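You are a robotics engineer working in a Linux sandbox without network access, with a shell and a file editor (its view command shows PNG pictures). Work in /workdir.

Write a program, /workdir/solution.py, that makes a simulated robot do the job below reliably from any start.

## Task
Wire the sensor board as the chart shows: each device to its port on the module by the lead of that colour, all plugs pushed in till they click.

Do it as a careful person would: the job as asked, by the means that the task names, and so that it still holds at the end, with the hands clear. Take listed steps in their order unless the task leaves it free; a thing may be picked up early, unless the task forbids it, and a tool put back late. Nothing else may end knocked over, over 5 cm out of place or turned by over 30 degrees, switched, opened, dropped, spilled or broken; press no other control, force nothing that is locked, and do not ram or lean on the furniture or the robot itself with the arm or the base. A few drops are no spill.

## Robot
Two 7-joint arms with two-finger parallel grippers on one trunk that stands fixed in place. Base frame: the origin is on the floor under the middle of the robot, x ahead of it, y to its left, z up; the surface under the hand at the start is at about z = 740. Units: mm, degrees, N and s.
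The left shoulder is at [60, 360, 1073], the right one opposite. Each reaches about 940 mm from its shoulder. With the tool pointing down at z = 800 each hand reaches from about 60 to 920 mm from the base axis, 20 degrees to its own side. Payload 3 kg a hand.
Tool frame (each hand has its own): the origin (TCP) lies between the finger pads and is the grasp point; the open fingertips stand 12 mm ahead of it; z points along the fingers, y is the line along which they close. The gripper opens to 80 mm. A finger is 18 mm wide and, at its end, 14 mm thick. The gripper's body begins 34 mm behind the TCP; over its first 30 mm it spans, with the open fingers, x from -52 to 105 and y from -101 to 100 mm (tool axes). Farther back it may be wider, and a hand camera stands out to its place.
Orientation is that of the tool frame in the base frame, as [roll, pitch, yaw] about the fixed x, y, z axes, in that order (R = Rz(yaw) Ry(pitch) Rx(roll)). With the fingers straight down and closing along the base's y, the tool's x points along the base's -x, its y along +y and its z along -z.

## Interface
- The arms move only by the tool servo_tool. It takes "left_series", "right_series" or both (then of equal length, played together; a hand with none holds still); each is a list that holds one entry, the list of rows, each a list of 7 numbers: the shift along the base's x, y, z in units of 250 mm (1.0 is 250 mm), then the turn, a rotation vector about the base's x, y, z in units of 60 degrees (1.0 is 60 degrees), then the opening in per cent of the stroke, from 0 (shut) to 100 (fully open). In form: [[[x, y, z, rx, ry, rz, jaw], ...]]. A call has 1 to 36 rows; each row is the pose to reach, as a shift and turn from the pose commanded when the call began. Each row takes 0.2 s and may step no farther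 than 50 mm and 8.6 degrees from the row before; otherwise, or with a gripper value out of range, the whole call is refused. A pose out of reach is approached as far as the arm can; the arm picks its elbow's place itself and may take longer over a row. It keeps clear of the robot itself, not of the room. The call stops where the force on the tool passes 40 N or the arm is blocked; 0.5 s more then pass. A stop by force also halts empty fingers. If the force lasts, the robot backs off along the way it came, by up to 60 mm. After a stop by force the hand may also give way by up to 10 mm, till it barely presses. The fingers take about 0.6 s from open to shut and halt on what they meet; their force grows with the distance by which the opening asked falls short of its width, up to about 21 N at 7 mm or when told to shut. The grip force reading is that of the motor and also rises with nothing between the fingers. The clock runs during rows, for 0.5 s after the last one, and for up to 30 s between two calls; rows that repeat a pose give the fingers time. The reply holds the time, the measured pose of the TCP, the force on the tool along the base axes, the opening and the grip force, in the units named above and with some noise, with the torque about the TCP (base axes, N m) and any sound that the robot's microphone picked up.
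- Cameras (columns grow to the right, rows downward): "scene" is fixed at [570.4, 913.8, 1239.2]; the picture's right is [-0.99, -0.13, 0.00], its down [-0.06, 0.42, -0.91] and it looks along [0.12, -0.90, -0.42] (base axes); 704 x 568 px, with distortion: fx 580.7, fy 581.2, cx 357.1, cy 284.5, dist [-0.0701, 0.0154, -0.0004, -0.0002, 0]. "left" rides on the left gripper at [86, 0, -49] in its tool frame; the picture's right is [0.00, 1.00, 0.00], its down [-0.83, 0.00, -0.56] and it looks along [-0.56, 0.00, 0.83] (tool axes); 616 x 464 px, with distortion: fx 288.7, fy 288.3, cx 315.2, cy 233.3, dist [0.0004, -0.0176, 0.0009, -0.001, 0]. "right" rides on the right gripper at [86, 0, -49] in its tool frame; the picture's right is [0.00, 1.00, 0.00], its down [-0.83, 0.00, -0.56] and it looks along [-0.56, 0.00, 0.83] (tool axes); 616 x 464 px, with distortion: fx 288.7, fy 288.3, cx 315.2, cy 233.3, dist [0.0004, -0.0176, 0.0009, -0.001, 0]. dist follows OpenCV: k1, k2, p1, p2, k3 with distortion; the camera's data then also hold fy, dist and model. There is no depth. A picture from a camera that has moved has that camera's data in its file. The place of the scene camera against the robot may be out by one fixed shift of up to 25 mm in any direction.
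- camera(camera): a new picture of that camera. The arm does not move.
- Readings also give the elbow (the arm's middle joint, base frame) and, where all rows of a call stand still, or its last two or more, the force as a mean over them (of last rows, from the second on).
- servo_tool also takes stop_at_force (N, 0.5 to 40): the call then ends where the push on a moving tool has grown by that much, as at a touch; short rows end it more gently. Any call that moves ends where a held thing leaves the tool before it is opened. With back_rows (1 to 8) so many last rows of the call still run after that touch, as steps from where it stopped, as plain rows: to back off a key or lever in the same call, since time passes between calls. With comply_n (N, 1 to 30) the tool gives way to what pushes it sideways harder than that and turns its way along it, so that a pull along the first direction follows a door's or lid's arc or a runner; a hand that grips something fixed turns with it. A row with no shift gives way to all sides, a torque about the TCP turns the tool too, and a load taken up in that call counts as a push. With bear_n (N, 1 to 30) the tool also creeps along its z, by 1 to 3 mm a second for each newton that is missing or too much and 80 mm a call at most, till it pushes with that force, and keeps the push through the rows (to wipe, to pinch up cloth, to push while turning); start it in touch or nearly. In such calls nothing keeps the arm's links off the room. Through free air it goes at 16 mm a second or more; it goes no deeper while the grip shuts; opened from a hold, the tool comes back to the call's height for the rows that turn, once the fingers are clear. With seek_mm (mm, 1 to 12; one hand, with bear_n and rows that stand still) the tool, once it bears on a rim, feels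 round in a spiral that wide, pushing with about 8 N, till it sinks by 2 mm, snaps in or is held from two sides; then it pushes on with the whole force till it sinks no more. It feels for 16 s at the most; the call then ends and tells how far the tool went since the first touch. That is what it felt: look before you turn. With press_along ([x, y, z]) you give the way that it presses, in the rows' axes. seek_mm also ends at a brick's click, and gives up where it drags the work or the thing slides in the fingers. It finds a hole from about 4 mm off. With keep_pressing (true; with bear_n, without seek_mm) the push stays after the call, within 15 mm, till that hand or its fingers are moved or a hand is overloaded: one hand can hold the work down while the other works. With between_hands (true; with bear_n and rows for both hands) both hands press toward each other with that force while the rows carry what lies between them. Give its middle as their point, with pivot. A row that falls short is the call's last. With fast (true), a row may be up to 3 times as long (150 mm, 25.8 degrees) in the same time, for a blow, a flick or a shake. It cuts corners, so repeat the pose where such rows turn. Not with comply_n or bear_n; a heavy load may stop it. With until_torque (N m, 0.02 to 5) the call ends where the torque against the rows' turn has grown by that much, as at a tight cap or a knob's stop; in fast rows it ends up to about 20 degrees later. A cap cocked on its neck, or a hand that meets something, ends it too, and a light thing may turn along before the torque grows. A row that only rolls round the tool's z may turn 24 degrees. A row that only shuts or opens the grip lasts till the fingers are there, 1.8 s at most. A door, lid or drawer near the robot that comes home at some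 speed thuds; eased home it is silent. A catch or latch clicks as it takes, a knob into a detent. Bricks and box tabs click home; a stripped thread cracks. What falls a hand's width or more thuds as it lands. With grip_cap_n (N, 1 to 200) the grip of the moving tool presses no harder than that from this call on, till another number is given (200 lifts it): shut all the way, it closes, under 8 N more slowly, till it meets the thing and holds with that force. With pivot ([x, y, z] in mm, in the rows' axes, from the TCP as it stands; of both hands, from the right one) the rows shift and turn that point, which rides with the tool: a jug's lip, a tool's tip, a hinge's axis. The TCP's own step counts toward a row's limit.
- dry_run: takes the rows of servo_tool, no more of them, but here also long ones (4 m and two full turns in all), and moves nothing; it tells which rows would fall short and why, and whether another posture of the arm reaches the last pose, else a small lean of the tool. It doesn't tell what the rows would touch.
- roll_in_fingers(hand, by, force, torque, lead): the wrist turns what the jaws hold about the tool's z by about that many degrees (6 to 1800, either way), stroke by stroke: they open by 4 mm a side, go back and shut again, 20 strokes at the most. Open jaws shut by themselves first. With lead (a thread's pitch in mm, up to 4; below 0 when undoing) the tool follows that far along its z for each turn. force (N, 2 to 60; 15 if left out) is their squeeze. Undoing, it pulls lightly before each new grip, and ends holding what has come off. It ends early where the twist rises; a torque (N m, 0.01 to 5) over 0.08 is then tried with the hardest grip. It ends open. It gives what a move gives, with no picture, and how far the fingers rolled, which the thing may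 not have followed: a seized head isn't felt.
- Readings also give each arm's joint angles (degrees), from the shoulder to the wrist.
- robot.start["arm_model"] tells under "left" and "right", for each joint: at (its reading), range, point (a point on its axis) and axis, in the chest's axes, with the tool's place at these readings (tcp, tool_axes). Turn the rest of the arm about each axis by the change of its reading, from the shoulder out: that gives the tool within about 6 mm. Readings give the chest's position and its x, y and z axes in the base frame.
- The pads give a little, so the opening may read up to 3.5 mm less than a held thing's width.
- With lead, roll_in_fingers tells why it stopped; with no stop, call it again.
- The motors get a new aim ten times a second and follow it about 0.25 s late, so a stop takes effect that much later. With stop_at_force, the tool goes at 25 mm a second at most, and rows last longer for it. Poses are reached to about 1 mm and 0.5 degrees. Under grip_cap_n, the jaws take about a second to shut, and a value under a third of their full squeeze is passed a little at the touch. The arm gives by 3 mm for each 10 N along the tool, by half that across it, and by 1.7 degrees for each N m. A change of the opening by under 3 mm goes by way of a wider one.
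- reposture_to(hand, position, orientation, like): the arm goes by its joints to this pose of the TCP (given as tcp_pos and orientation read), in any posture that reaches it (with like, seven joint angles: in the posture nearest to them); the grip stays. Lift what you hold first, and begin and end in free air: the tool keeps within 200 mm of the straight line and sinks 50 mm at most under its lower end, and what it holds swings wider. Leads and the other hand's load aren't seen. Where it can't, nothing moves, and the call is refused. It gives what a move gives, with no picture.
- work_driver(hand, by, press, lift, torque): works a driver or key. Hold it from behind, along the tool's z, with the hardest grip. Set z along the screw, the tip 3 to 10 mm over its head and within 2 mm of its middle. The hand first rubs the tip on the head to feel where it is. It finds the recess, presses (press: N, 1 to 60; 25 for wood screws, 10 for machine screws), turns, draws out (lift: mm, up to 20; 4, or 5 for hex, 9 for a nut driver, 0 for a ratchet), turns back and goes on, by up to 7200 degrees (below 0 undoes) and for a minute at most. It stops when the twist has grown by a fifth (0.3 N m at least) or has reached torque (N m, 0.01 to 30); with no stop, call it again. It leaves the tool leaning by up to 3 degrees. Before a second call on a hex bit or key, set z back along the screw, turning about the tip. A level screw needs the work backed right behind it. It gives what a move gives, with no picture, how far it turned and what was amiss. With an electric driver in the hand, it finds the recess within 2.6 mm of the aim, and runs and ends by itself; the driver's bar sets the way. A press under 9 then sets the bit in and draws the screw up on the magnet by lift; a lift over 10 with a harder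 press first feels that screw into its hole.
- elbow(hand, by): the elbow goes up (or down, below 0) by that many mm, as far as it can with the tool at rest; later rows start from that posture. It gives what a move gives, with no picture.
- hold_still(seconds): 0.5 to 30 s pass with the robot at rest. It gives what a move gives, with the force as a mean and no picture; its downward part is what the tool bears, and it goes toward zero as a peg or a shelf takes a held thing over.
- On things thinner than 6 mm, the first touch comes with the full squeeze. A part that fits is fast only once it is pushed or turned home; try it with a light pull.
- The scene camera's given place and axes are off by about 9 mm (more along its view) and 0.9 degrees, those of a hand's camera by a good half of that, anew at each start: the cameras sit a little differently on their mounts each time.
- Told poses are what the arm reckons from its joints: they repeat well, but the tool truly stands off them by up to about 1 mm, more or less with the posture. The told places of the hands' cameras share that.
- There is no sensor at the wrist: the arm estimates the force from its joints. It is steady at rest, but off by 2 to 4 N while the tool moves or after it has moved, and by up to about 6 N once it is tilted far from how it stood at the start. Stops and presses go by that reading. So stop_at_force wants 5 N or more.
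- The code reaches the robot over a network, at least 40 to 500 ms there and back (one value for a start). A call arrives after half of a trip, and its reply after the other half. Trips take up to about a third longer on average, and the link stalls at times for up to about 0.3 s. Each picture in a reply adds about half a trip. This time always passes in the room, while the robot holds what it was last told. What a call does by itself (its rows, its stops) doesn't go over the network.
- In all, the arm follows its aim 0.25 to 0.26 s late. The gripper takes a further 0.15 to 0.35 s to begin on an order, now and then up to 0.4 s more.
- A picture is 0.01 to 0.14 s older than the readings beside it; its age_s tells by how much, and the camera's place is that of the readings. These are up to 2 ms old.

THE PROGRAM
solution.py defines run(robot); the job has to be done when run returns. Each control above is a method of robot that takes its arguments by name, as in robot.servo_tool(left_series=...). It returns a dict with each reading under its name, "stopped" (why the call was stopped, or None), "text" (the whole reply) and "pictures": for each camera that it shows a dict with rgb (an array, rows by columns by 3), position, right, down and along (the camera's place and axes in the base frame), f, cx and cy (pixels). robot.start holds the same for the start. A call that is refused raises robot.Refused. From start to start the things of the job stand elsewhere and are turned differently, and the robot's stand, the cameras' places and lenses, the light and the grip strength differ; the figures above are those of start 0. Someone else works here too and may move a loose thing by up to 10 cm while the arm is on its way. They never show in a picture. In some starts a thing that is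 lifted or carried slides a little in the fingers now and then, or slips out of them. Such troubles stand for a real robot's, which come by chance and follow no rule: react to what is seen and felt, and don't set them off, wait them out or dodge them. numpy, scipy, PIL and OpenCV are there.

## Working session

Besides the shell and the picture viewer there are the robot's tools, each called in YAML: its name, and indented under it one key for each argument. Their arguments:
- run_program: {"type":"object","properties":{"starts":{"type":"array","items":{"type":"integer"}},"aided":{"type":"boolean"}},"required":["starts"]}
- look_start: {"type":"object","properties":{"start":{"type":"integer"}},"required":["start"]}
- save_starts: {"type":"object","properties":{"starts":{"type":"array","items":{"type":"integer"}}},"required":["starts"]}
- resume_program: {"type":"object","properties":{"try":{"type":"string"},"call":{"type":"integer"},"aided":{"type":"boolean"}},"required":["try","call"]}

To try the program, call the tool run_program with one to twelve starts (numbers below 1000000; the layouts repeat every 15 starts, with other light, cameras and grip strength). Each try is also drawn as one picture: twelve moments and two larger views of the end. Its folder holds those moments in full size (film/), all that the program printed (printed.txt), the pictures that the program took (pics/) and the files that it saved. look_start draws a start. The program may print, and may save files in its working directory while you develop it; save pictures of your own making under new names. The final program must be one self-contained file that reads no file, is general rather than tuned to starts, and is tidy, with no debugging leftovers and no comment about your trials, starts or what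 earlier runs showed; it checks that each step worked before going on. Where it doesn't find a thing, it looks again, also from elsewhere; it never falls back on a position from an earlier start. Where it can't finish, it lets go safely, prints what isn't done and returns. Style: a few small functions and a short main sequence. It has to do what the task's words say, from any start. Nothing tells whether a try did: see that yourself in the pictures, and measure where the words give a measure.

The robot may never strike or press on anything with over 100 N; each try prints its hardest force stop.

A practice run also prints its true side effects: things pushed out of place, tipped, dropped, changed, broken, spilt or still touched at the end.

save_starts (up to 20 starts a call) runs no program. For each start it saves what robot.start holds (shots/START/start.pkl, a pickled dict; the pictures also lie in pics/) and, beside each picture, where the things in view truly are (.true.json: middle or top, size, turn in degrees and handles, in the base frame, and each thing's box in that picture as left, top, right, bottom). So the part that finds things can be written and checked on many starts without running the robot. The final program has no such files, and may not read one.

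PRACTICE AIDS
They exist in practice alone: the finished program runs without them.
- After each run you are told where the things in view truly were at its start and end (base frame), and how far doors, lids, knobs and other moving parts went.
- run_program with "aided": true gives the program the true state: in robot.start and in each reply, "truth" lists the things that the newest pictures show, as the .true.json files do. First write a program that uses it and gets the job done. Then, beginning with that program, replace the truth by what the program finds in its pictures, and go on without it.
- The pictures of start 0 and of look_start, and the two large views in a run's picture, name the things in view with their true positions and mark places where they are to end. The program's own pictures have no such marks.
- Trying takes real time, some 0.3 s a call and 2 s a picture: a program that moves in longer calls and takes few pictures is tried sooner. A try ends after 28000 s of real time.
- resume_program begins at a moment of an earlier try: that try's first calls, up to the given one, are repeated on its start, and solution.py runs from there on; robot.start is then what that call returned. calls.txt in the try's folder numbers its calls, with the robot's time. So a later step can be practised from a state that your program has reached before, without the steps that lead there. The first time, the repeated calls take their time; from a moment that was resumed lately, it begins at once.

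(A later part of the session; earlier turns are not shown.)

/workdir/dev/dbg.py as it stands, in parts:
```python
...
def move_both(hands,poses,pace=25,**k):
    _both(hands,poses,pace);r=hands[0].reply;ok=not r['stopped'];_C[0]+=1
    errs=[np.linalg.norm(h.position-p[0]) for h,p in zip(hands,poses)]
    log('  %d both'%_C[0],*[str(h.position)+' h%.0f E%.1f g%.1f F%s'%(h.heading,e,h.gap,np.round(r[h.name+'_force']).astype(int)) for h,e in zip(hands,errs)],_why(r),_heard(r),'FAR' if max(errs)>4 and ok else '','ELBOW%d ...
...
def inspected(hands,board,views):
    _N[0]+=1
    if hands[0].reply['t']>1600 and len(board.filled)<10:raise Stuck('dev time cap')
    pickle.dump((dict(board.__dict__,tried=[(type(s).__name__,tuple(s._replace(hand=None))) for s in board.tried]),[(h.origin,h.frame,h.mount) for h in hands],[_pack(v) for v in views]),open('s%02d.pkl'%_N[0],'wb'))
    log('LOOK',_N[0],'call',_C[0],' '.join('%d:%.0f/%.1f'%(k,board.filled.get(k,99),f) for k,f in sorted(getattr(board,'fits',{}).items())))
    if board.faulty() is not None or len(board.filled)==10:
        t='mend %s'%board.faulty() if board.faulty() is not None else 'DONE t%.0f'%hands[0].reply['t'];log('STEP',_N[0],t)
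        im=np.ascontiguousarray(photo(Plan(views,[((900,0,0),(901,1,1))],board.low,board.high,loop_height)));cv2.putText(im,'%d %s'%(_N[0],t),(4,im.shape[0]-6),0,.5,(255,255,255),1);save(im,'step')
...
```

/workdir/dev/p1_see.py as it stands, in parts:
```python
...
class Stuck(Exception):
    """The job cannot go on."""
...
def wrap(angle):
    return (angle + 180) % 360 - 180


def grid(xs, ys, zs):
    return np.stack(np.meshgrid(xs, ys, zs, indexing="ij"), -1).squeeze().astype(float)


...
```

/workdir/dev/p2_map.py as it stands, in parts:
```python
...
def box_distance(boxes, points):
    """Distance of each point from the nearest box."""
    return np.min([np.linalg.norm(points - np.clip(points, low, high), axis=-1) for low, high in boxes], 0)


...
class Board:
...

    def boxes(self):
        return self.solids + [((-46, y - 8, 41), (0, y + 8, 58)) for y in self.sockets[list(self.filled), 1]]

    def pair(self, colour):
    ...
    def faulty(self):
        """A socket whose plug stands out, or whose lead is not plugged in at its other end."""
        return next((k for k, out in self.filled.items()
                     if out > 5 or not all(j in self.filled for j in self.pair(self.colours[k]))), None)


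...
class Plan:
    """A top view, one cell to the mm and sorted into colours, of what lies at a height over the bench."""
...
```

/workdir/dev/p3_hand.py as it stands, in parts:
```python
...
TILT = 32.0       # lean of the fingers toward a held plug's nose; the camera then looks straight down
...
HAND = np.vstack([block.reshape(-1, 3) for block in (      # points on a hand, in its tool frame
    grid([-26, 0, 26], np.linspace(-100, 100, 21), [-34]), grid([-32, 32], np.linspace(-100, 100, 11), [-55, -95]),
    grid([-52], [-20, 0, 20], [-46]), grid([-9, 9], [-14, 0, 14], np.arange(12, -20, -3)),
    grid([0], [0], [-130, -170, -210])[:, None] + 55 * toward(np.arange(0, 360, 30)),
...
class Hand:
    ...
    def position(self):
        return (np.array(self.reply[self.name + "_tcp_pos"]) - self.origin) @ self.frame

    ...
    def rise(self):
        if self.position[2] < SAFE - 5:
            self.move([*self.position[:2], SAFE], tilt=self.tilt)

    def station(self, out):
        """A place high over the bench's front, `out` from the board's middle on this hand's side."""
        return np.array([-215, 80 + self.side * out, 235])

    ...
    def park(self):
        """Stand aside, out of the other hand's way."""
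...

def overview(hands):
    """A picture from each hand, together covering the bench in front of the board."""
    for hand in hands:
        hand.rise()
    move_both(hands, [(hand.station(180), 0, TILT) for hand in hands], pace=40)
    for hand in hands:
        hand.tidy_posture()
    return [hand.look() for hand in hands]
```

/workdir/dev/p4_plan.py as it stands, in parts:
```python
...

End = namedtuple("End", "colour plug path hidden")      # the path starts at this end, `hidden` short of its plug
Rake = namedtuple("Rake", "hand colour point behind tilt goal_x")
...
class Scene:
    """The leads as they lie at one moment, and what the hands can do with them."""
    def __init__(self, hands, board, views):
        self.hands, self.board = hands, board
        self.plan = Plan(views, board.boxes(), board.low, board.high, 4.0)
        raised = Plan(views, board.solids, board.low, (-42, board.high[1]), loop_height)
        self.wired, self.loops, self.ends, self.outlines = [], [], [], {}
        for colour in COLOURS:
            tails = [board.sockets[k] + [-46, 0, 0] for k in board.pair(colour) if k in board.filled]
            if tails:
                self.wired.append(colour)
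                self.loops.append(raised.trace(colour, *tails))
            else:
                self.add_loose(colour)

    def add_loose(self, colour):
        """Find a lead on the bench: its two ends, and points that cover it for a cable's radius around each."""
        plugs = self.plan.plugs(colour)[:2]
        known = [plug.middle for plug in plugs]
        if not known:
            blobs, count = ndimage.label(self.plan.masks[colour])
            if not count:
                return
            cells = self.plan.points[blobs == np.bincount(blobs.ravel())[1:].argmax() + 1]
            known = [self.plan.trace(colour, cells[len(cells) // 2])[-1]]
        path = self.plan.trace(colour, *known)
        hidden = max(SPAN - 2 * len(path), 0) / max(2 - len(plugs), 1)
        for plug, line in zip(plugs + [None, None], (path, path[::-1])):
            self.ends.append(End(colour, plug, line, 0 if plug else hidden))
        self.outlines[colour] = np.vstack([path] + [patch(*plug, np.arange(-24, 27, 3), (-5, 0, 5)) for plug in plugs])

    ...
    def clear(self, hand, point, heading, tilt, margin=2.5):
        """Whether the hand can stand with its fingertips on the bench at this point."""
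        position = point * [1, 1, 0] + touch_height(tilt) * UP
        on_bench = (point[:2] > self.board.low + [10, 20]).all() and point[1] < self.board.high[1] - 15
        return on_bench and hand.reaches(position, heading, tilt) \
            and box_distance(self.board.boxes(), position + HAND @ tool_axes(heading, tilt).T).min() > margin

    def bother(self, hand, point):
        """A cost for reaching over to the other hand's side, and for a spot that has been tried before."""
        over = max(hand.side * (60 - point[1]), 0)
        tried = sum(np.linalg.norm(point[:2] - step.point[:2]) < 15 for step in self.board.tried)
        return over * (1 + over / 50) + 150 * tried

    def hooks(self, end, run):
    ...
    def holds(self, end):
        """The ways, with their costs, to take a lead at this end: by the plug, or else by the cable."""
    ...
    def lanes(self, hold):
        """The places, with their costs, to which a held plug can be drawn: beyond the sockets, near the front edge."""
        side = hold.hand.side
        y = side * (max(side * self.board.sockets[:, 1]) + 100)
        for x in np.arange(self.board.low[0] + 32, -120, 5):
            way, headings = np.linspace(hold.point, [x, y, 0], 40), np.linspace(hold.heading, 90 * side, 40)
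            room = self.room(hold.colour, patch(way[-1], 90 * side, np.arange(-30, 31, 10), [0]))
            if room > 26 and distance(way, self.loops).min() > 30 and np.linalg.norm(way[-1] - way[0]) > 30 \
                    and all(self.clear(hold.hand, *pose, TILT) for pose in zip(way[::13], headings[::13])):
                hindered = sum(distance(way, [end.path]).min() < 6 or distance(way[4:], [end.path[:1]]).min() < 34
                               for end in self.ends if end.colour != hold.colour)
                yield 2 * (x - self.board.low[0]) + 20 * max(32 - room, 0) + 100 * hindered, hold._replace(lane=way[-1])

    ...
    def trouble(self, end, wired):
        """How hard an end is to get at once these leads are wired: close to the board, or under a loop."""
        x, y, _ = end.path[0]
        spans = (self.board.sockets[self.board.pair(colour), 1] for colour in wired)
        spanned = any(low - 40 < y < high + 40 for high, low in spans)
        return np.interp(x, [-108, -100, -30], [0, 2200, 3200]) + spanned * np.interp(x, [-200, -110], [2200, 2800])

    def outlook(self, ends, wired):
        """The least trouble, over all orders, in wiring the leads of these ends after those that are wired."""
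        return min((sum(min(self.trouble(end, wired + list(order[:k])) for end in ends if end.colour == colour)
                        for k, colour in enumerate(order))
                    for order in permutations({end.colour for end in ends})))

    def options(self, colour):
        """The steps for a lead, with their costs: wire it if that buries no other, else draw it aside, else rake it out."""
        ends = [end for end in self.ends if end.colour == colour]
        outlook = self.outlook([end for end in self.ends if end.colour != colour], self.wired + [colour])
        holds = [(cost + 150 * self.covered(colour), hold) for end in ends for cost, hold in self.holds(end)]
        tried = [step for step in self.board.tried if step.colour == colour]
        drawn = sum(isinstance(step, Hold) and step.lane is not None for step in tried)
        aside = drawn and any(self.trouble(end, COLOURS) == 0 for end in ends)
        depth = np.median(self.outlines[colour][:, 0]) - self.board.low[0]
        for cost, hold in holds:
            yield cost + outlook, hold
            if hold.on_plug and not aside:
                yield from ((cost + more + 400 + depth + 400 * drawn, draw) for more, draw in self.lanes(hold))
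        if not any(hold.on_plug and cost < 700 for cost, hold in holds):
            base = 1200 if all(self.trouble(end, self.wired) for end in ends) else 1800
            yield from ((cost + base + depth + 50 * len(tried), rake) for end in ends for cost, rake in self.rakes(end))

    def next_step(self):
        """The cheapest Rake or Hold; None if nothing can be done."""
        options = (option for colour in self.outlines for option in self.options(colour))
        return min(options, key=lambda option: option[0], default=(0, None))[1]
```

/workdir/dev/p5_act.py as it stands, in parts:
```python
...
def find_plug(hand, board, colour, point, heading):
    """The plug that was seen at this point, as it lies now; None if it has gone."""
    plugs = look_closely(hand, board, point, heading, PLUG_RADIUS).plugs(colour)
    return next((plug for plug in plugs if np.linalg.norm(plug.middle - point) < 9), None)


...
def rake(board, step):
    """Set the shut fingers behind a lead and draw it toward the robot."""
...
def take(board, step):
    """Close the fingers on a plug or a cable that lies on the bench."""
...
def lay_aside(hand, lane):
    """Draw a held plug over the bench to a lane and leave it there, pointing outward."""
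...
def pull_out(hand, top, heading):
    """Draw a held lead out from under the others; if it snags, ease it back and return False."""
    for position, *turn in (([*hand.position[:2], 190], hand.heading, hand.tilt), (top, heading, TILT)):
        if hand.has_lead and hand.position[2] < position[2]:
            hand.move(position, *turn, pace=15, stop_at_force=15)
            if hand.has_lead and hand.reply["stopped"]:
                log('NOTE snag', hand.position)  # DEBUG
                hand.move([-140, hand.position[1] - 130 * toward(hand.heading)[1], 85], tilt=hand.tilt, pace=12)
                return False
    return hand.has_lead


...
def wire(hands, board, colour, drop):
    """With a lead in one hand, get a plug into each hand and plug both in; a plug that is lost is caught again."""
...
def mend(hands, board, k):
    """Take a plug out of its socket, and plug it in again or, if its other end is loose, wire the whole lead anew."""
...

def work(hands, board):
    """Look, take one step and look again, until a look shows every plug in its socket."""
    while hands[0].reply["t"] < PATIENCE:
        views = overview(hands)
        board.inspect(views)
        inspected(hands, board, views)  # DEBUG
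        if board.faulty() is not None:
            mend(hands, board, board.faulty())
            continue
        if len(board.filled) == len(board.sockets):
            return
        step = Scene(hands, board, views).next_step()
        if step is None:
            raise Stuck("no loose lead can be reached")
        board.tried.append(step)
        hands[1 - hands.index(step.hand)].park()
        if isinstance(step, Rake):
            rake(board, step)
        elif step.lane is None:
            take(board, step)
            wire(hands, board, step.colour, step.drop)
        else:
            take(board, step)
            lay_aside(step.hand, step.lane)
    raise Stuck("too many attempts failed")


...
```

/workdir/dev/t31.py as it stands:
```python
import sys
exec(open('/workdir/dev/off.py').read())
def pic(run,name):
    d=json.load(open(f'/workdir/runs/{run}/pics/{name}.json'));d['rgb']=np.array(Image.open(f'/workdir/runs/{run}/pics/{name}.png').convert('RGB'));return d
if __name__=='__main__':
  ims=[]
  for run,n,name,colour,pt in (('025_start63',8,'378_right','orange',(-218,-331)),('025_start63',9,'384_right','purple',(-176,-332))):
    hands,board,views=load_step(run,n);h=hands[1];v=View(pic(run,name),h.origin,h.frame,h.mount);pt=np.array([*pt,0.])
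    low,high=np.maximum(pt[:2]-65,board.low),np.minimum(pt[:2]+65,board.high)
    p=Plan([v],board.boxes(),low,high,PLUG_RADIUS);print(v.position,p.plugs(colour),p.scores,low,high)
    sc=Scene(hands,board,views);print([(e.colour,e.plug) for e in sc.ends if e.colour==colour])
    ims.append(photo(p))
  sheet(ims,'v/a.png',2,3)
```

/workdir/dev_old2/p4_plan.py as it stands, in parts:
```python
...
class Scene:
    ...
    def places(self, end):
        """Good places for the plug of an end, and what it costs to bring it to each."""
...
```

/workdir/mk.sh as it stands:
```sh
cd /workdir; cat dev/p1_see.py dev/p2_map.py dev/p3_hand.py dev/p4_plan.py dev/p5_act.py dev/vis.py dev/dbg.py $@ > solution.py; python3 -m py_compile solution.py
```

```bash
cd /workdir && rm -rf dev_old6 && cp -r dev dev_old6 && python3 - <<'EOF'
import re
def sub(f,a,b):
    s=open(f).read();assert s.count(a)==1,(f,a,s.count(a));open(f,'w').write(s.replace(a,b))
sub('dev/p5_act.py','''    return next((plug for plug in plugs if np.linalg.norm(plug.middle - point) < 9), None)''',
'''    return next((plug for plug in plugs
                 if np.linalg.norm(plug.middle - point) < 18 and abs(wrap(plug.heading - heading)) < 20), None)''')
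sub('dev/p2_map.py','''    def boxes(self):
        return self.solids + [((-46, y - 8, 41), (0, y + 8, 58)) for y in self.sockets[list(self.filled), 1]]
''','''    def screens(self):
        """The boxes that hide the bench from a camera."""
        return self.solids + [((-46, y - 8, 41), (0, y + 8, 58)) for y in self.sockets[list(self.filled), 1]]

    def obstacles(self):
        """The boxes that a hand keeps out of; as it comes from above, it cannot get under a seated plug."""
        return self.solids + [((-56, y - 8, 0), (0, y + 8, 58)) for y in self.sockets[list(self.filled), 1]]
''')
sub('dev/p5_act.py','board.boxes()','board.screens()')
sub('dev/p4_plan.py','Plan(views, board.boxes()','Plan(views, board.screens()')
sub('dev/p4_plan.py','box_distance(self.board.boxes()','box_distance(self.board.obstacles()')
sub('dev/p3_hand.py','''    grid([-26, 0, 26], np.linspace(-100, 100, 21), [-34]), grid([-32, 32], np.linspace(-100, 100, 11), [-55, -95]),
    grid([-52], [-20, 0, 20], [-46]),''','''    grid(np.arange(-26, 27, 13), np.arange(-100, 101, 10), [-34]), grid([-32, 32], np.arange(-100, 101, 20), [-55, -95]),
    grid([-52], [-20, 0, 20], [-46]),''')
sub('dev/p4_plan.py','150 * tried\n','150 * tried ** 2\n')
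sub('dev/p4_plan.py','np.arange(self.board.low[0] + 32, -120, 5)','np.arange(self.board.low[0] + 32, -105, 5)')
sub('dev/p4_plan.py','''        spanned = any(low - 40 < y < high + 40 for high, low in spans)
''','''        margin = np.interp(x, [-170, -155], [40, 80])
        spanned = any(low - margin < y < high + margin for high, low in spans)
''')
sub('dev/p5_act.py','''    for position, *turn in (([*hand.position[:2], 190], hand.heading, hand.tilt), (top, heading, TILT)):''',
'''    x, y, _ = hand.position
    for position, *turn in (([max(x, -170), y, 190], hand.heading, hand.tilt), (top, heading, TILT)):''')
EOF
grep -n "boxes()" dev/*.py | head; cat dev/t29.py dev/t30.py
```

```text
dev/t31.py:10:    p=Plan([v],board.boxes(),low,high,PLUG_RADIUS);print(v.position,p.plugs(colour),p.scores,low,high)
exec(open('dev/off.py').read())
import sys
ims=[]
for a in sys.argv[3:]:
    r,ns=a.split(':')
    for n in ns.split(','):
        H,B,V=load_layout(int(n)) if r=='L' else load_step(r,int(n))
        if r=='L':B.find_edges(V)
        S=Scene(H,B,V);t=time.time();s=S.next_step();ims.append(paint(S,s,'%s/%s %s'%(r[-2:],n,describe(s))))
print(time.time()-t);sheet(ims,'v/a.png',int(sys.argv[2]),float(sys.argv[1]))
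exec(open('dev/off.py').read())
import sys
for a in sys.argv[1:]:
    r,ns=a.split(':')
    for n in ns.split(','):
        H,B,V=load_layout(int(n)) if r=='L' else load_step(r,int(n))
        if r=='L':B.find_edges(V)
        S=Scene(H,B,V);best={}
        for c in S.outlines:
            for cost,s in S.options(c):
                k=tuple(describe(s).split()[:3])
                if cost<best.get(k,(1e9,))[0]:best[k]=(cost,describe(s))
        print(r,n,'cov',{c[0]:int(S.covered(c)) for c in S.outlines});print('   '+' | '.join('%d %s'%(c,d[:d.index(')')+1]) for c,d in sorted(best.values())[:6]))
```

```bash
cd /workdir && sed -i 's/board.boxes()/board.screens()/' dev/t31.py && python3 dev/t30.py 025_start65:7,11,12,13,14,23 025_start66:5,6,7,9,17 025_start73:7,9,16,18,22 && python3 dev/t29.py 0.53 3 025_start65:7,11,12,13,14,23 025_start66:5,6,7,9,17,23 025_start73:7,9,12,16,18,22
```

```text
025_start65 7 cov {'y': 0, 'o': 0, 'g': 1, 'p': 0, 'b': 0}
   1768 rake l purple (-28,192) | 2163 rake r purple (-22,63) | 3071 hold l orange plug (-214,481) | 3071 hold r black plug (-216,-324) | 3200 hold r yellow plug (-171,-326) | 3292 hold r orange cable (-179,60)
025_start65 11 cov {'y': 0, 'o': 0, 'g': 1, 'p': 0, 'b': 1}
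   1893 rake l purple (-69,222) | 1979 rake r purple (-66,-59) | 2214 hold l orange plug (-213,482) | 2364 hold r black plug (-215,-324) | 2431 hold r orange cable (-179,60) | 2643 hold r yellow plug (-169,-326)
025_start65 12 cov {'y': 1, 'o': 0, 'g': 1, 'p': 0, 'b': 1}
   1925 hold l orange plug (-213,481) | 2019 rake r purple (-68,-60) | 2034 rake l purple (-100,287) | 2075 hold r black plug (-215,-324) | 2141 hold r orange cable (-179,60) | 2780 hold l green plug (-166,481)
025_start65 13 cov {'y': 1, 'g': 1, 'p': 0, 'b': 1}
   1525 hold r black plug (-216,-325) | 2017 rake r purple (-73,-60) | 2032 rake l purple (-98,287) | 4325 hold l green plug (-166,481) | 4325 hold r yellow plug (-168,-327)
025_start65 14 cov {'y': 1, 'p': 0, 'b': 0}
   1649 rake l purple (-95,275) | 2016 rake r purple (-73,-61) | 3625 hold r black plug (-216,-325) | 3775 hold r yellow plug (-168,-327)
025_start65 23 cov {'y': 1, 'p': 0}
   2053 rake l purple (-102,324) | 2459 rake r purple (-72,-31) | 4325 hold r yellow plug (-168,-326)
025_start66 5 cov {'y': 2, 'o': 1, 'g': 3, 'p': 0, 'b': 0}
   1815 rake l black (-59,123) | 1929 rake r black (-47,83) | 2064 rake r yellow (-41,-110) | 2507 rake l yellow (-44,-39) | 2751 hold r orange plug (-203,-262) | 2981 hold l orange cable (-136,112)
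025_start66 6 cov {'y': 1, 'o': 0, 'g': 2, 'p': 0, 'b': 1}
   0 hold r orange plug (-203,-261) | 2039 rake r yellow (-34,-182) | 2454 rake l yellow (-66,-36) | 2651 rake r black (-18,-182) | 2866 rake l black (-73,42) | 5552 hold l purple plug (-174,485)
025_start66 7 cov {'y': 0, 'g': 1, 'p': 0, 'b': 1}
   2203 rake r yellow (-71,-32) | 2465 rake l yellow (-71,-32) | 2767 rake r black (-62,-21) | 2912 rake l black (-80,89) | 5564 hold l purple plug (-172,485) | 5714 hold l green plug (-219,485)
025_start66 9 cov {'y': 1, 'g': 1, 'p': 0, 'b': 2}
   2020 rake r yellow (-108,-169) | 2434 rake l yellow (-108,-38) | 2758 rake r black (-77,-33) | 2930 rake l black (-86,6) | 4630 hold r yellow cable (-109,-97) | 5525 hold l purple plug (-166,486)
025_start66 17 cov {'y': 1, 'g': 1, 'p': 0, 'b': 2}
   2754 rake r black (-71,-50) | 2888 draw r yellow (-164,-190) | 2928 rake l black (-87,6) | 3069 hold r yellow plug (-164,-190) | 5209 hold l purple plug (-166,486) | 5359 hold l green plug (-219,485)
025_start73 7 cov {'y': 1, 'o': 0, 'g': 1, 'p': 0, 'b': 0}
   2059 rake l black (-16,110) | 2092 rake l yellow (-19,339) | 2159 rake r black (-16,110) | 2855 rake r yellow (-49,193) | 3350 hold l green plug (-147,139) | 3428 hold r green plug (-214,-328)
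025_start73 9 cov {'y': 1, 'o': 0, 'g': 1, 'p': 0, 'b': 0}
   1791 rake r black (-14,-180) | 1872 rake l black (-106,108) | 2009 rake l yellow (-34,339) | 2647 hold l orange plug (-216,417) | 2837 rake r yellow (-131,75) | 2975 hold r green plug (-214,-328)
025_start73 16 cov {'y': 1, 'o': 0, 'g': 1, 'p': 0, 'b': 0}
   425 hold r green plug (-214,-328) | 2010 rake l yellow (-34,339) | 2204 rake l black (-90,119) | 2204 rake r black (-102,-244) | 2838 rake r yellow (-130,75) | 2890 hold l orange plug (-215,417)
025_start73 18 cov {'y': 1, 'o': 0, 'p': 0, 'b': 0}
   2043 rake r yellow (-137,-41) | 2138 rake l yellow (-70,264) | 2204 rake l black (-90,121) | 2204 rake r black (-103,-244) | 2891 hold l orange plug (-218,484) | 2891 hold r purple plug (-155,-334)
025_start73 22 cov {'y': 1, 'o': 1, 'p': 1, 'b': 0}
   2259 rake l yellow (-72,248) | 2405 hold l orange plug (-203,487) | 2405 hold r black plug (-214,-329) | 2405 hold r purple plug (-152,-335) | 2699 hold r orange cable (-185,61) | 2809 rake r yellow (-105,191)
0.822035551071167
```

View /workdir/v/a.png

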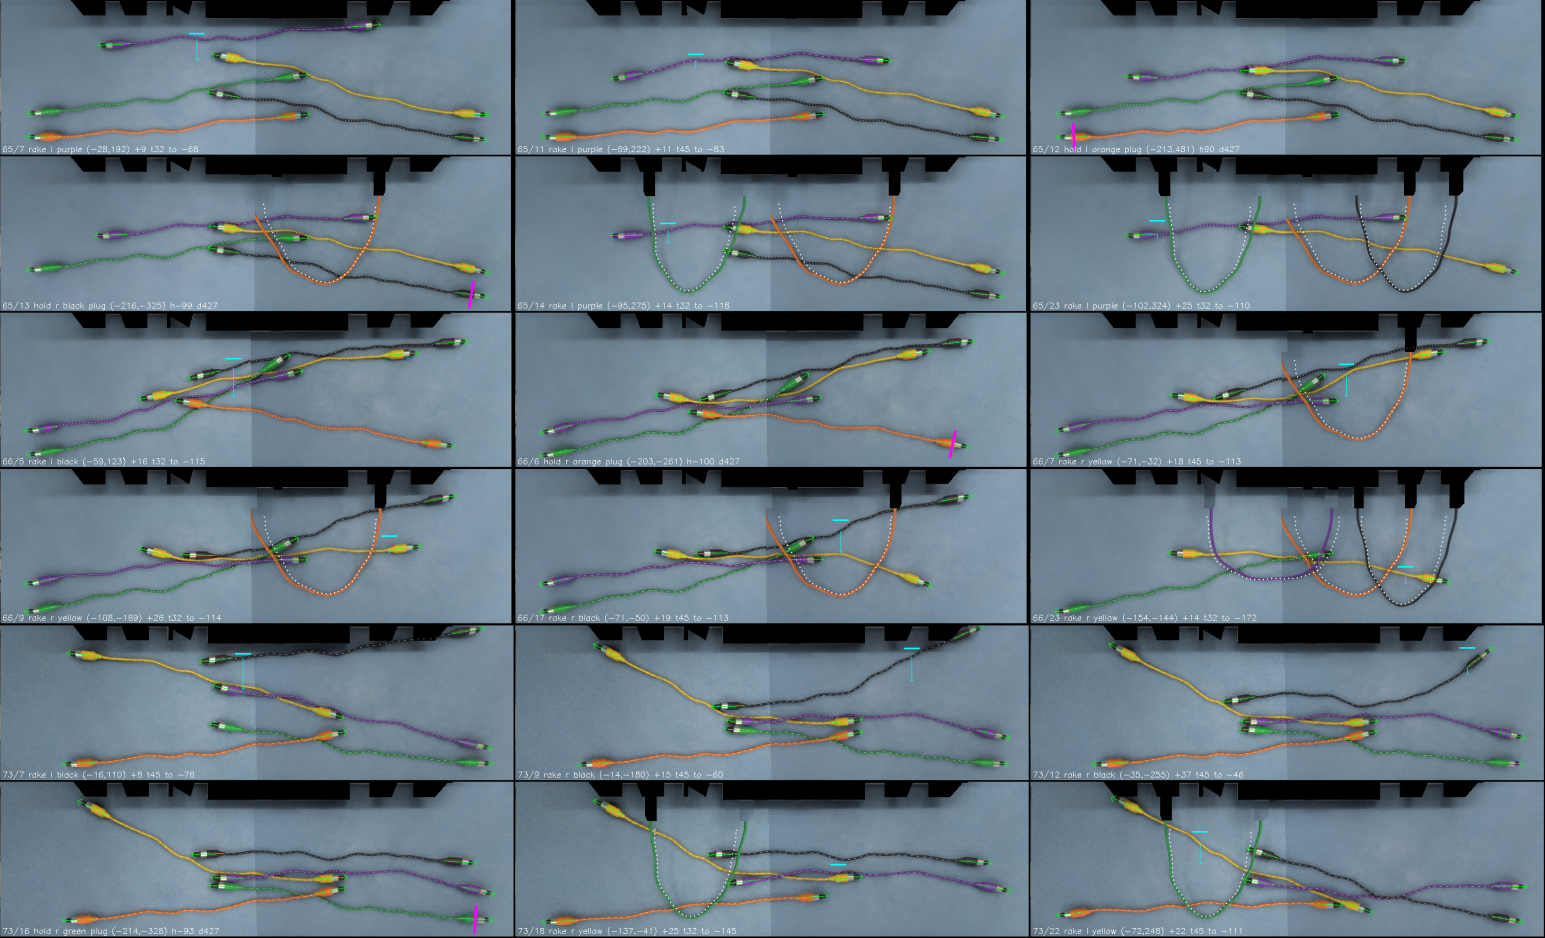

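```bash
cd /workdir && python3 - <<'EOF'
def sub(f,a,b):
    s=open(f).read();assert s.count(a)==1,(f,a,s.count(a));open(f,'w').write(s.replace(a,b))
f='dev/p4_plan.py'
sub(f,'''End = namedtuple("End", "colour plug path hidden")      # the path starts at this end, `hidden` short of its plug''',
'''End = namedtuple("End", "colour plug path hidden holds")    # the path starts at this end, `hidden` short of its plug''')
sub(f,'''                self.add_loose(colour)

''','''                self.add_loose(colour)
        self.ends = [end._replace(holds=list(self.holds(end))) for end in self.ends]

''')
sub(f,'End(colour, plug, line, 0 if plug else hidden)','End(colour, plug, line, 0 if plug else hidden, [])')
sub(f,'''        return min((sum(min(self.trouble(end, wired + list(order[:k])) for end in ends if end.colour == colour)
                        for k, colour in enumerate(order))
                    for order in permutations({end.colour for end in ends})))
''','''        def least(colour, before):
            return min(max(self.trouble(end, before), 0 if end.holds else 2300) for end in ends if end.colour == colour)
        return min(sum(least(colour, wired + list(order[:k])) for k, colour in enumerate(order))
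                   for order in permutations({end.colour for end in ends}))
''')
sub(f,'for end in ends for cost, hold in self.holds(end)]','for end in ends for cost, hold in end.holds]')
EOF
python3 dev/t30.py 025_start65:12,13 025_start66:6 025_start73:16,17 025_start68:5,6 025_start63:5,6,7 025_start61:6,7,8 025_start71:9 025_start70:8 025_start60:5,6,7 && python3 dev/t29.py 0.53 3 025_start65:12,13 025_start66:6 025_start73:16,17 025_start68:5,6 025_start63:5,6,7 025_start61:6,7,8 025_start71:9 025_start70:8 025_start60:5,6,7
```

```text
025_start65 12 cov {'y': 1, 'o': 0, 'g': 1, 'p': 0, 'b': 1}
   2019 rake r purple (-68,-60) | 2034 rake l purple (-100,287) | 2300 hold l orange plug (-213,481) | 2450 hold r black plug (-215,-324) | 2516 hold r orange cable (-179,60) | 2780 hold l green plug (-166,481)
025_start65 13 cov {'y': 1, 'g': 1, 'p': 0, 'b': 1}
   2017 rake r purple (-73,-60) | 2032 rake l purple (-98,287) | 2450 hold r black plug (-216,-325) | 4325 hold l green plug (-166,481) | 4325 hold r yellow plug (-168,-327)
025_start66 6 cov {'y': 1, 'o': 0, 'g': 2, 'p': 0, 'b': 1}
   2039 rake r yellow (-34,-182) | 2454 rake l yellow (-66,-36) | 2651 rake r black (-18,-182) | 2866 rake l black (-73,42) | 4600 hold r orange plug (-203,-261) | 5552 hold l purple plug (-174,485)
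025_start73 16 cov {'y': 1, 'o': 0, 'g': 1, 'p': 0, 'b': 0}
   2010 rake l yellow (-34,339) | 2204 rake l black (-90,119) | 2204 rake r black (-102,-244) | 2838 rake r yellow (-130,75) | 4750 hold r green plug (-214,-328) | 4915 hold l orange plug (-215,417)
025_start73 17 cov {'y': 1, 'o': 0, 'p': 0, 'b': 0}
   934 draw l orange (-215,346) | 2138 rake l yellow (-71,263) | 2204 rake l black (-91,120) | 2204 rake r black (-102,-243) | 2836 rake r yellow (-130,74) | 4920 hold l orange plug (-215,346)
025_start68 5 cov {'y': 0, 'o': 0, 'g': 0, 'p': 0, 'b': 1}
   1562 rake l yellow (-6,338) | 2027 rake r black (-28,-182) | 2051 rake l black (-126,193) | 2051 rake r yellow (-15,-18) | 5500 hold l orange plug (-176,483) | 5855 hold l green plug (-216,483)
025_start68 6 cov {'y': 0, 'o': 0, 'g': 0, 'p': 0, 'b': 1}
   1579 rake l yellow (-101,385) | 2013 rake r yellow (-21,13) | 2027 rake r black (-28,-182) | 2051 rake l black (-127,193) | 4604 hold l orange plug (-176,483) | 4954 hold l purple plug (-138,137)
025_start63 5 cov {'y': 1, 'o': 1, 'g': 0, 'p': 1, 'b': 1}
   0 hold l green plug (-216,483) | 0 hold r green plug (-218,10) | 150 hold r black plug (-109,-271) | 382 hold r yellow cable (-118,39) | 410 hold l yellow cable (-118,39) | 935 draw r black (-109,-271)
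025_start63 6 cov {'y': 0, 'o': 1, 'p': 1, 'b': 1}
   150 hold r black plug (-108,-273) | 210 hold r yellow plug (-212,14) | 268 hold l yellow cable (-101,38) | 2350 hold l orange plug (-181,141) | 2350 hold r orange plug (-217,-331) | 2350 hold r purple plug (-176,-332)
025_start63 7 cov {'y': 0, 'o': 1, 'p': 1}
   291 hold r yellow cable (-173,-34) | 563 hold l yellow cable (-173,-34) | 1874 rake r yellow (-71,5) | 1986 rake l yellow (-71,5) | 2350 hold l orange plug (-181,141) | 2350 hold r orange plug (-218,-331)
025_start61 6 cov {'y': 0, 'o': 1, 'g': 1, 'p': 0, 'b': 0}
   370 hold l green cable (-106,366) | 808 draw r yellow (-113,-229) | 1887 rake l green (-105,372) | 2300 hold l purple plug (-215,479) | 2300 hold r yellow plug (-113,-229) | 2323 hold r purple plug (-150,13)
025_start61 7 cov {'o': 1, 'g': 1, 'p': 0, 'b': 0}
   1932 rake l green (-96,401) | 2300 hold l purple plug (-215,479) | 2300 hold r black plug (-173,-328) | 2325 hold r purple plug (-150,13) | 2450 hold r orange plug (-213,-326) | 3421 rake r green (-137,245)
025_start61 8 cov {'o': 1, 'g': 1, 'p': 0, 'b': 0}
   1955 rake l green (-121,386) | 2300 hold l purple plug (-215,479) | 2300 hold r black plug (-172,-328) | 2325 hold r purple plug (-150,13) | 2450 hold r orange plug (-213,-326) | 3465 rake r green (-136,244)
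025_start71 9 cov {'y': 1, 'o': 0, 'g': 0, 'p': 0, 'b': 2}
   2300 hold l green plug (-215,479) | 2300 hold l purple plug (-174,481) | 2300 hold r orange plug (-216,-324) | 2373 hold l orange plug (-179,143) | 2459 rake r yellow (-65,22) | 2525 rake l yellow (-65,22)
025_start70 8 cov {'y': 0, 'o': 0, 'g': 1, 'p': 0, 'b': 0}
   0 hold r black plug (-84,-325) | 797 draw r black (-84,-325) | 2414 hold l purple plug (-175,481) | 2414 hold r orange plug (-215,-327) | 2414 hold r yellow plug (-173,-327) | 2487 hold r purple plug (-131,13)
025_start60 5 cov {'y': 1, 'o': 0, 'g': 0, 'p': 0, 'b': 0}
   749 draw l purple (-131,310) | 1568 rake r yellow (-47,43) | 1590 rake l yellow (-47,43) | 3200 hold l black plug (-121,141) | 3200 hold l orange plug (-214,483) | 3200 hold l purple plug (-131,310)
025_start60 6 cov {'y': 1, 'o': 0, 'g': 0, 'p': 0, 'b': 0}
   1604 rake r yellow (-54,-9) | 1742 rake l yellow (-47,43) | 2848 hold r green plug (-215,-326) | 3146 hold l green cable (-212,97) | 3200 hold l black plug (-121,141) | 3200 hold l orange plug (-214,483)
025_start60 7 cov {'y': 1, 'o': 0, 'g': 0, 'p': 0, 'b': 0}
   1897 rake r yellow (-71,46) | 1914 rake l yellow (-71,46) | 2300 hold r green plug (-215,-326) | 2596 hold l green cable (-212,97) | 3200 hold l black plug (-121,140) | 3200 hold l orange plug (-214,483)
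0.8425021171569824
```

View /workdir/v/a.png

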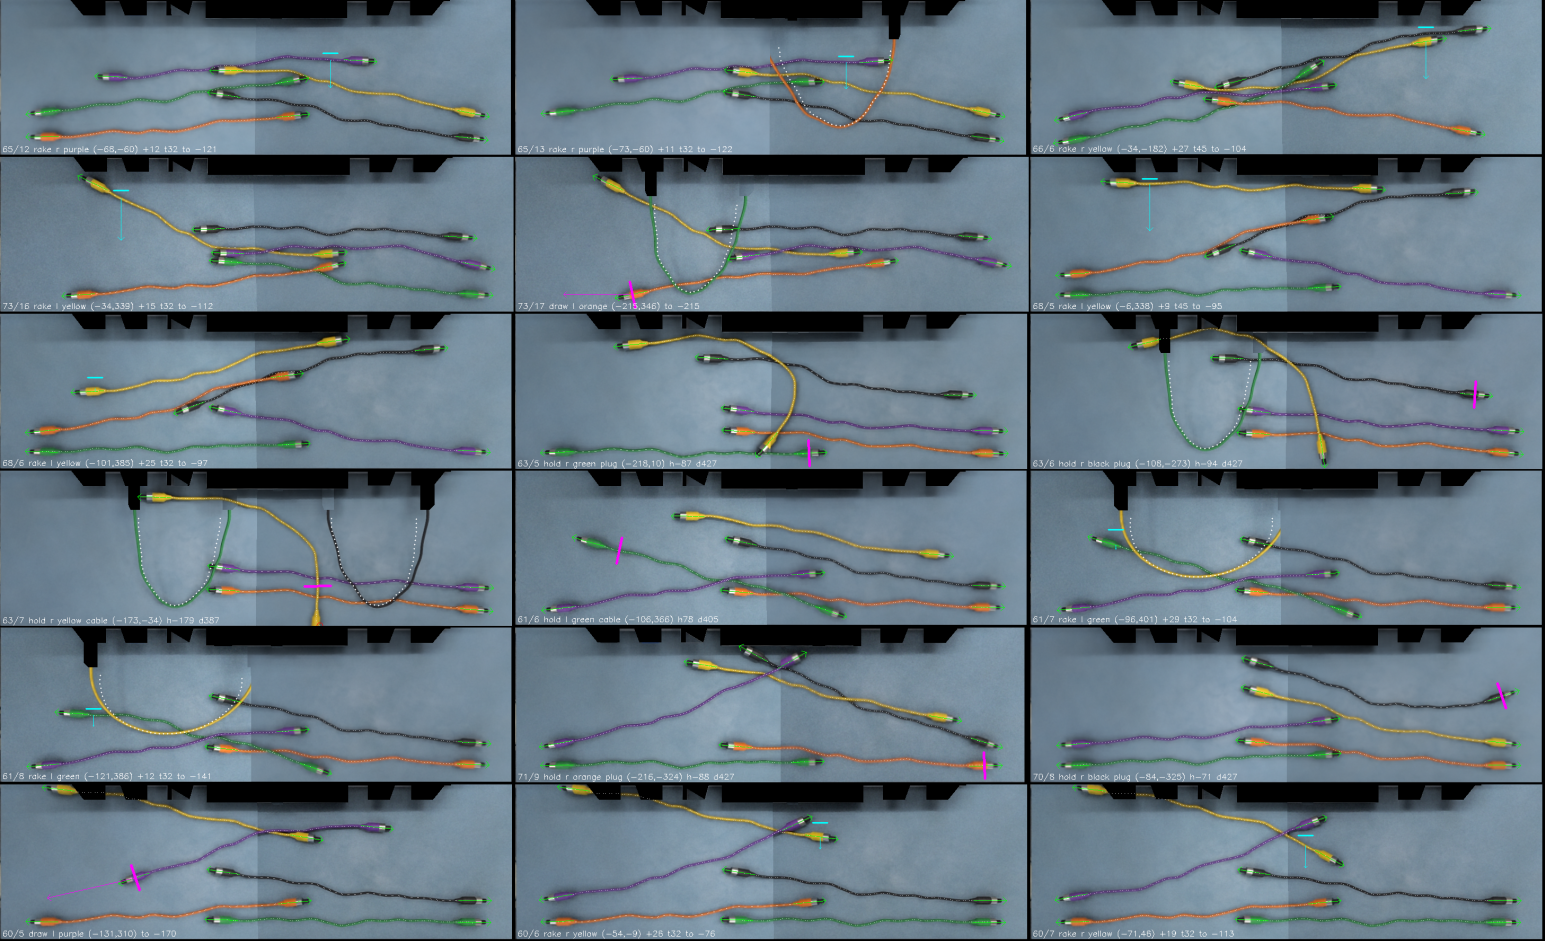

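```bash
cd /workdir && python3 - <<'EOF'
def sub(f,a,b):
    s=open(f).read();assert s.count(a)==1,(f,a,s.count(a));open(f,'w').write(s.replace(a,b))
f='dev/p3_hand.py'
sub(f,'''def overview(hands):
    """A picture from each hand, together covering the bench in front of the board."""
    for hand in hands:
        hand.rise()
    move_both(hands, [(hand.station(180), 0, TILT) for hand in hands], pace=40)
''','''def overview(hands, out=180):
    """A picture from each hand, together covering the bench in front of the board."""
    for hand in hands:
        hand.rise()
    move_both(hands, [(hand.station(out), 0, TILT) for hand in hands], pace=40)
''')
f='dev/p5_act.py'
sub(f,'''def work(hands, board):
    """Look, take one step and look again, until a look shows every plug in its socket."""
''','''def choose(hands, board, views):
    """The next step; where the pictures show none, the bench is looked at again from other places."""
    for out in (None, 250, 140):
        step = Scene(hands, board, overview(hands, out) if out else views).next_step()
        if step:
            board.tried.append(step)
            return step
    raise Stuck("no loose lead can be found or reached")


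def carry_out(hands, board, step):
    hands[1 - hands.index(step.hand)].park()
    if isinstance(step, Rake):
        rake(board, step)
    elif step.lane is None:
        take(board, step)
        wire(hands, board, step.colour, step.drop)
    else:
        take(board, step)
        lay_aside(step.hand, step.lane)


def work(hands, board):
    """Look, take one step and look again, until a look shows every plug in its socket."""
''')
s=open(f).read()
a=s.index('        if board.faulty() is not None:\n            mend');b=s.index('    raise Stuck("too many attempts failed")')
s=s[:a]+'''        if board.faulty() is not None:
            mend(hands, board, board.faulty())
        elif len(board.filled) < len(board.sockets):
            carry_out(hands, board, choose(hands, board, views))
        else:
            return
'''+s[b:]
open(f,'w').write(s)
sub('dev/dbg.py',">1600 and",">2000 and")
EOF
grep -n "\.seen" dev/p*.py dev/vis.py dev/dbg.py; sh mk.sh && tail -n +1 dev/p5_act.py | sed -n '255,315p'
```

```text
dev/p2_map.py:142:        self.seen, self.ratio = np.isfinite(nearest), ratio  # DEBUG
    if hand.move(grip + [-15, 0, 50], 0) and hand.move(grip, pace=5, stop_at_force=8):
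        hand.grip(0)
    hand.move(hand.position + [-45, 0, 0], pace=5)
    if any(j in board.filled for j in pair):
        plug_in(hand, board, k)
    else:
        wire(hands, board, board.colours[k], DROP)


def choose(hands, board, views):
    """The next step; where the pictures show none, the bench is looked at again from other places."""
    for out in (None, 250, 140):
        step = Scene(hands, board, overview(hands, out) if out else views).next_step()
        if step:
            board.tried.append(step)
            return step
    raise Stuck("no loose lead can be found or reached")


def carry_out(hands, board, step):
    hands[1 - hands.index(step.hand)].park()
    if isinstance(step, Rake):
        rake(board, step)
    elif step.lane is None:
        take(board, step)
        wire(hands, board, step.colour, step.drop)
    else:
        take(board, step)
        lay_aside(step.hand, step.lane)


def work(hands, board):
    """Look, take one step and look again, until a look shows every plug in its socket."""
    while hands[0].reply["t"] < PATIENCE:
        views = overview(hands)
        board.inspect(views)
        inspected(hands, board, views)  # DEBUG
        if board.faulty() is not None:
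            mend(hands, board, board.faulty())
        elif len(board.filled) < len(board.sockets):
            carry_out(hands, board, choose(hands, board, views))
        else:
            return
    raise Stuck("too many attempts failed")


def run(robot):
    hands, board = [Hand(robot, "left"), Hand(robot, "right")], None
    try:
        board = survey(hands)
        board.find_edges(overview(hands))
        work(hands, board)
    except (Stuck, robot.Refused) as reason:
        with suppress(robot.Refused):
            free(hands)
            overview(hands)
        left = [colour for colour in COLOURS if not (board and all(k in board.filled for k in board.pair(colour)))]
        print(f"Not done ({reason}); leads not wired: {', '.join(left)}")
```

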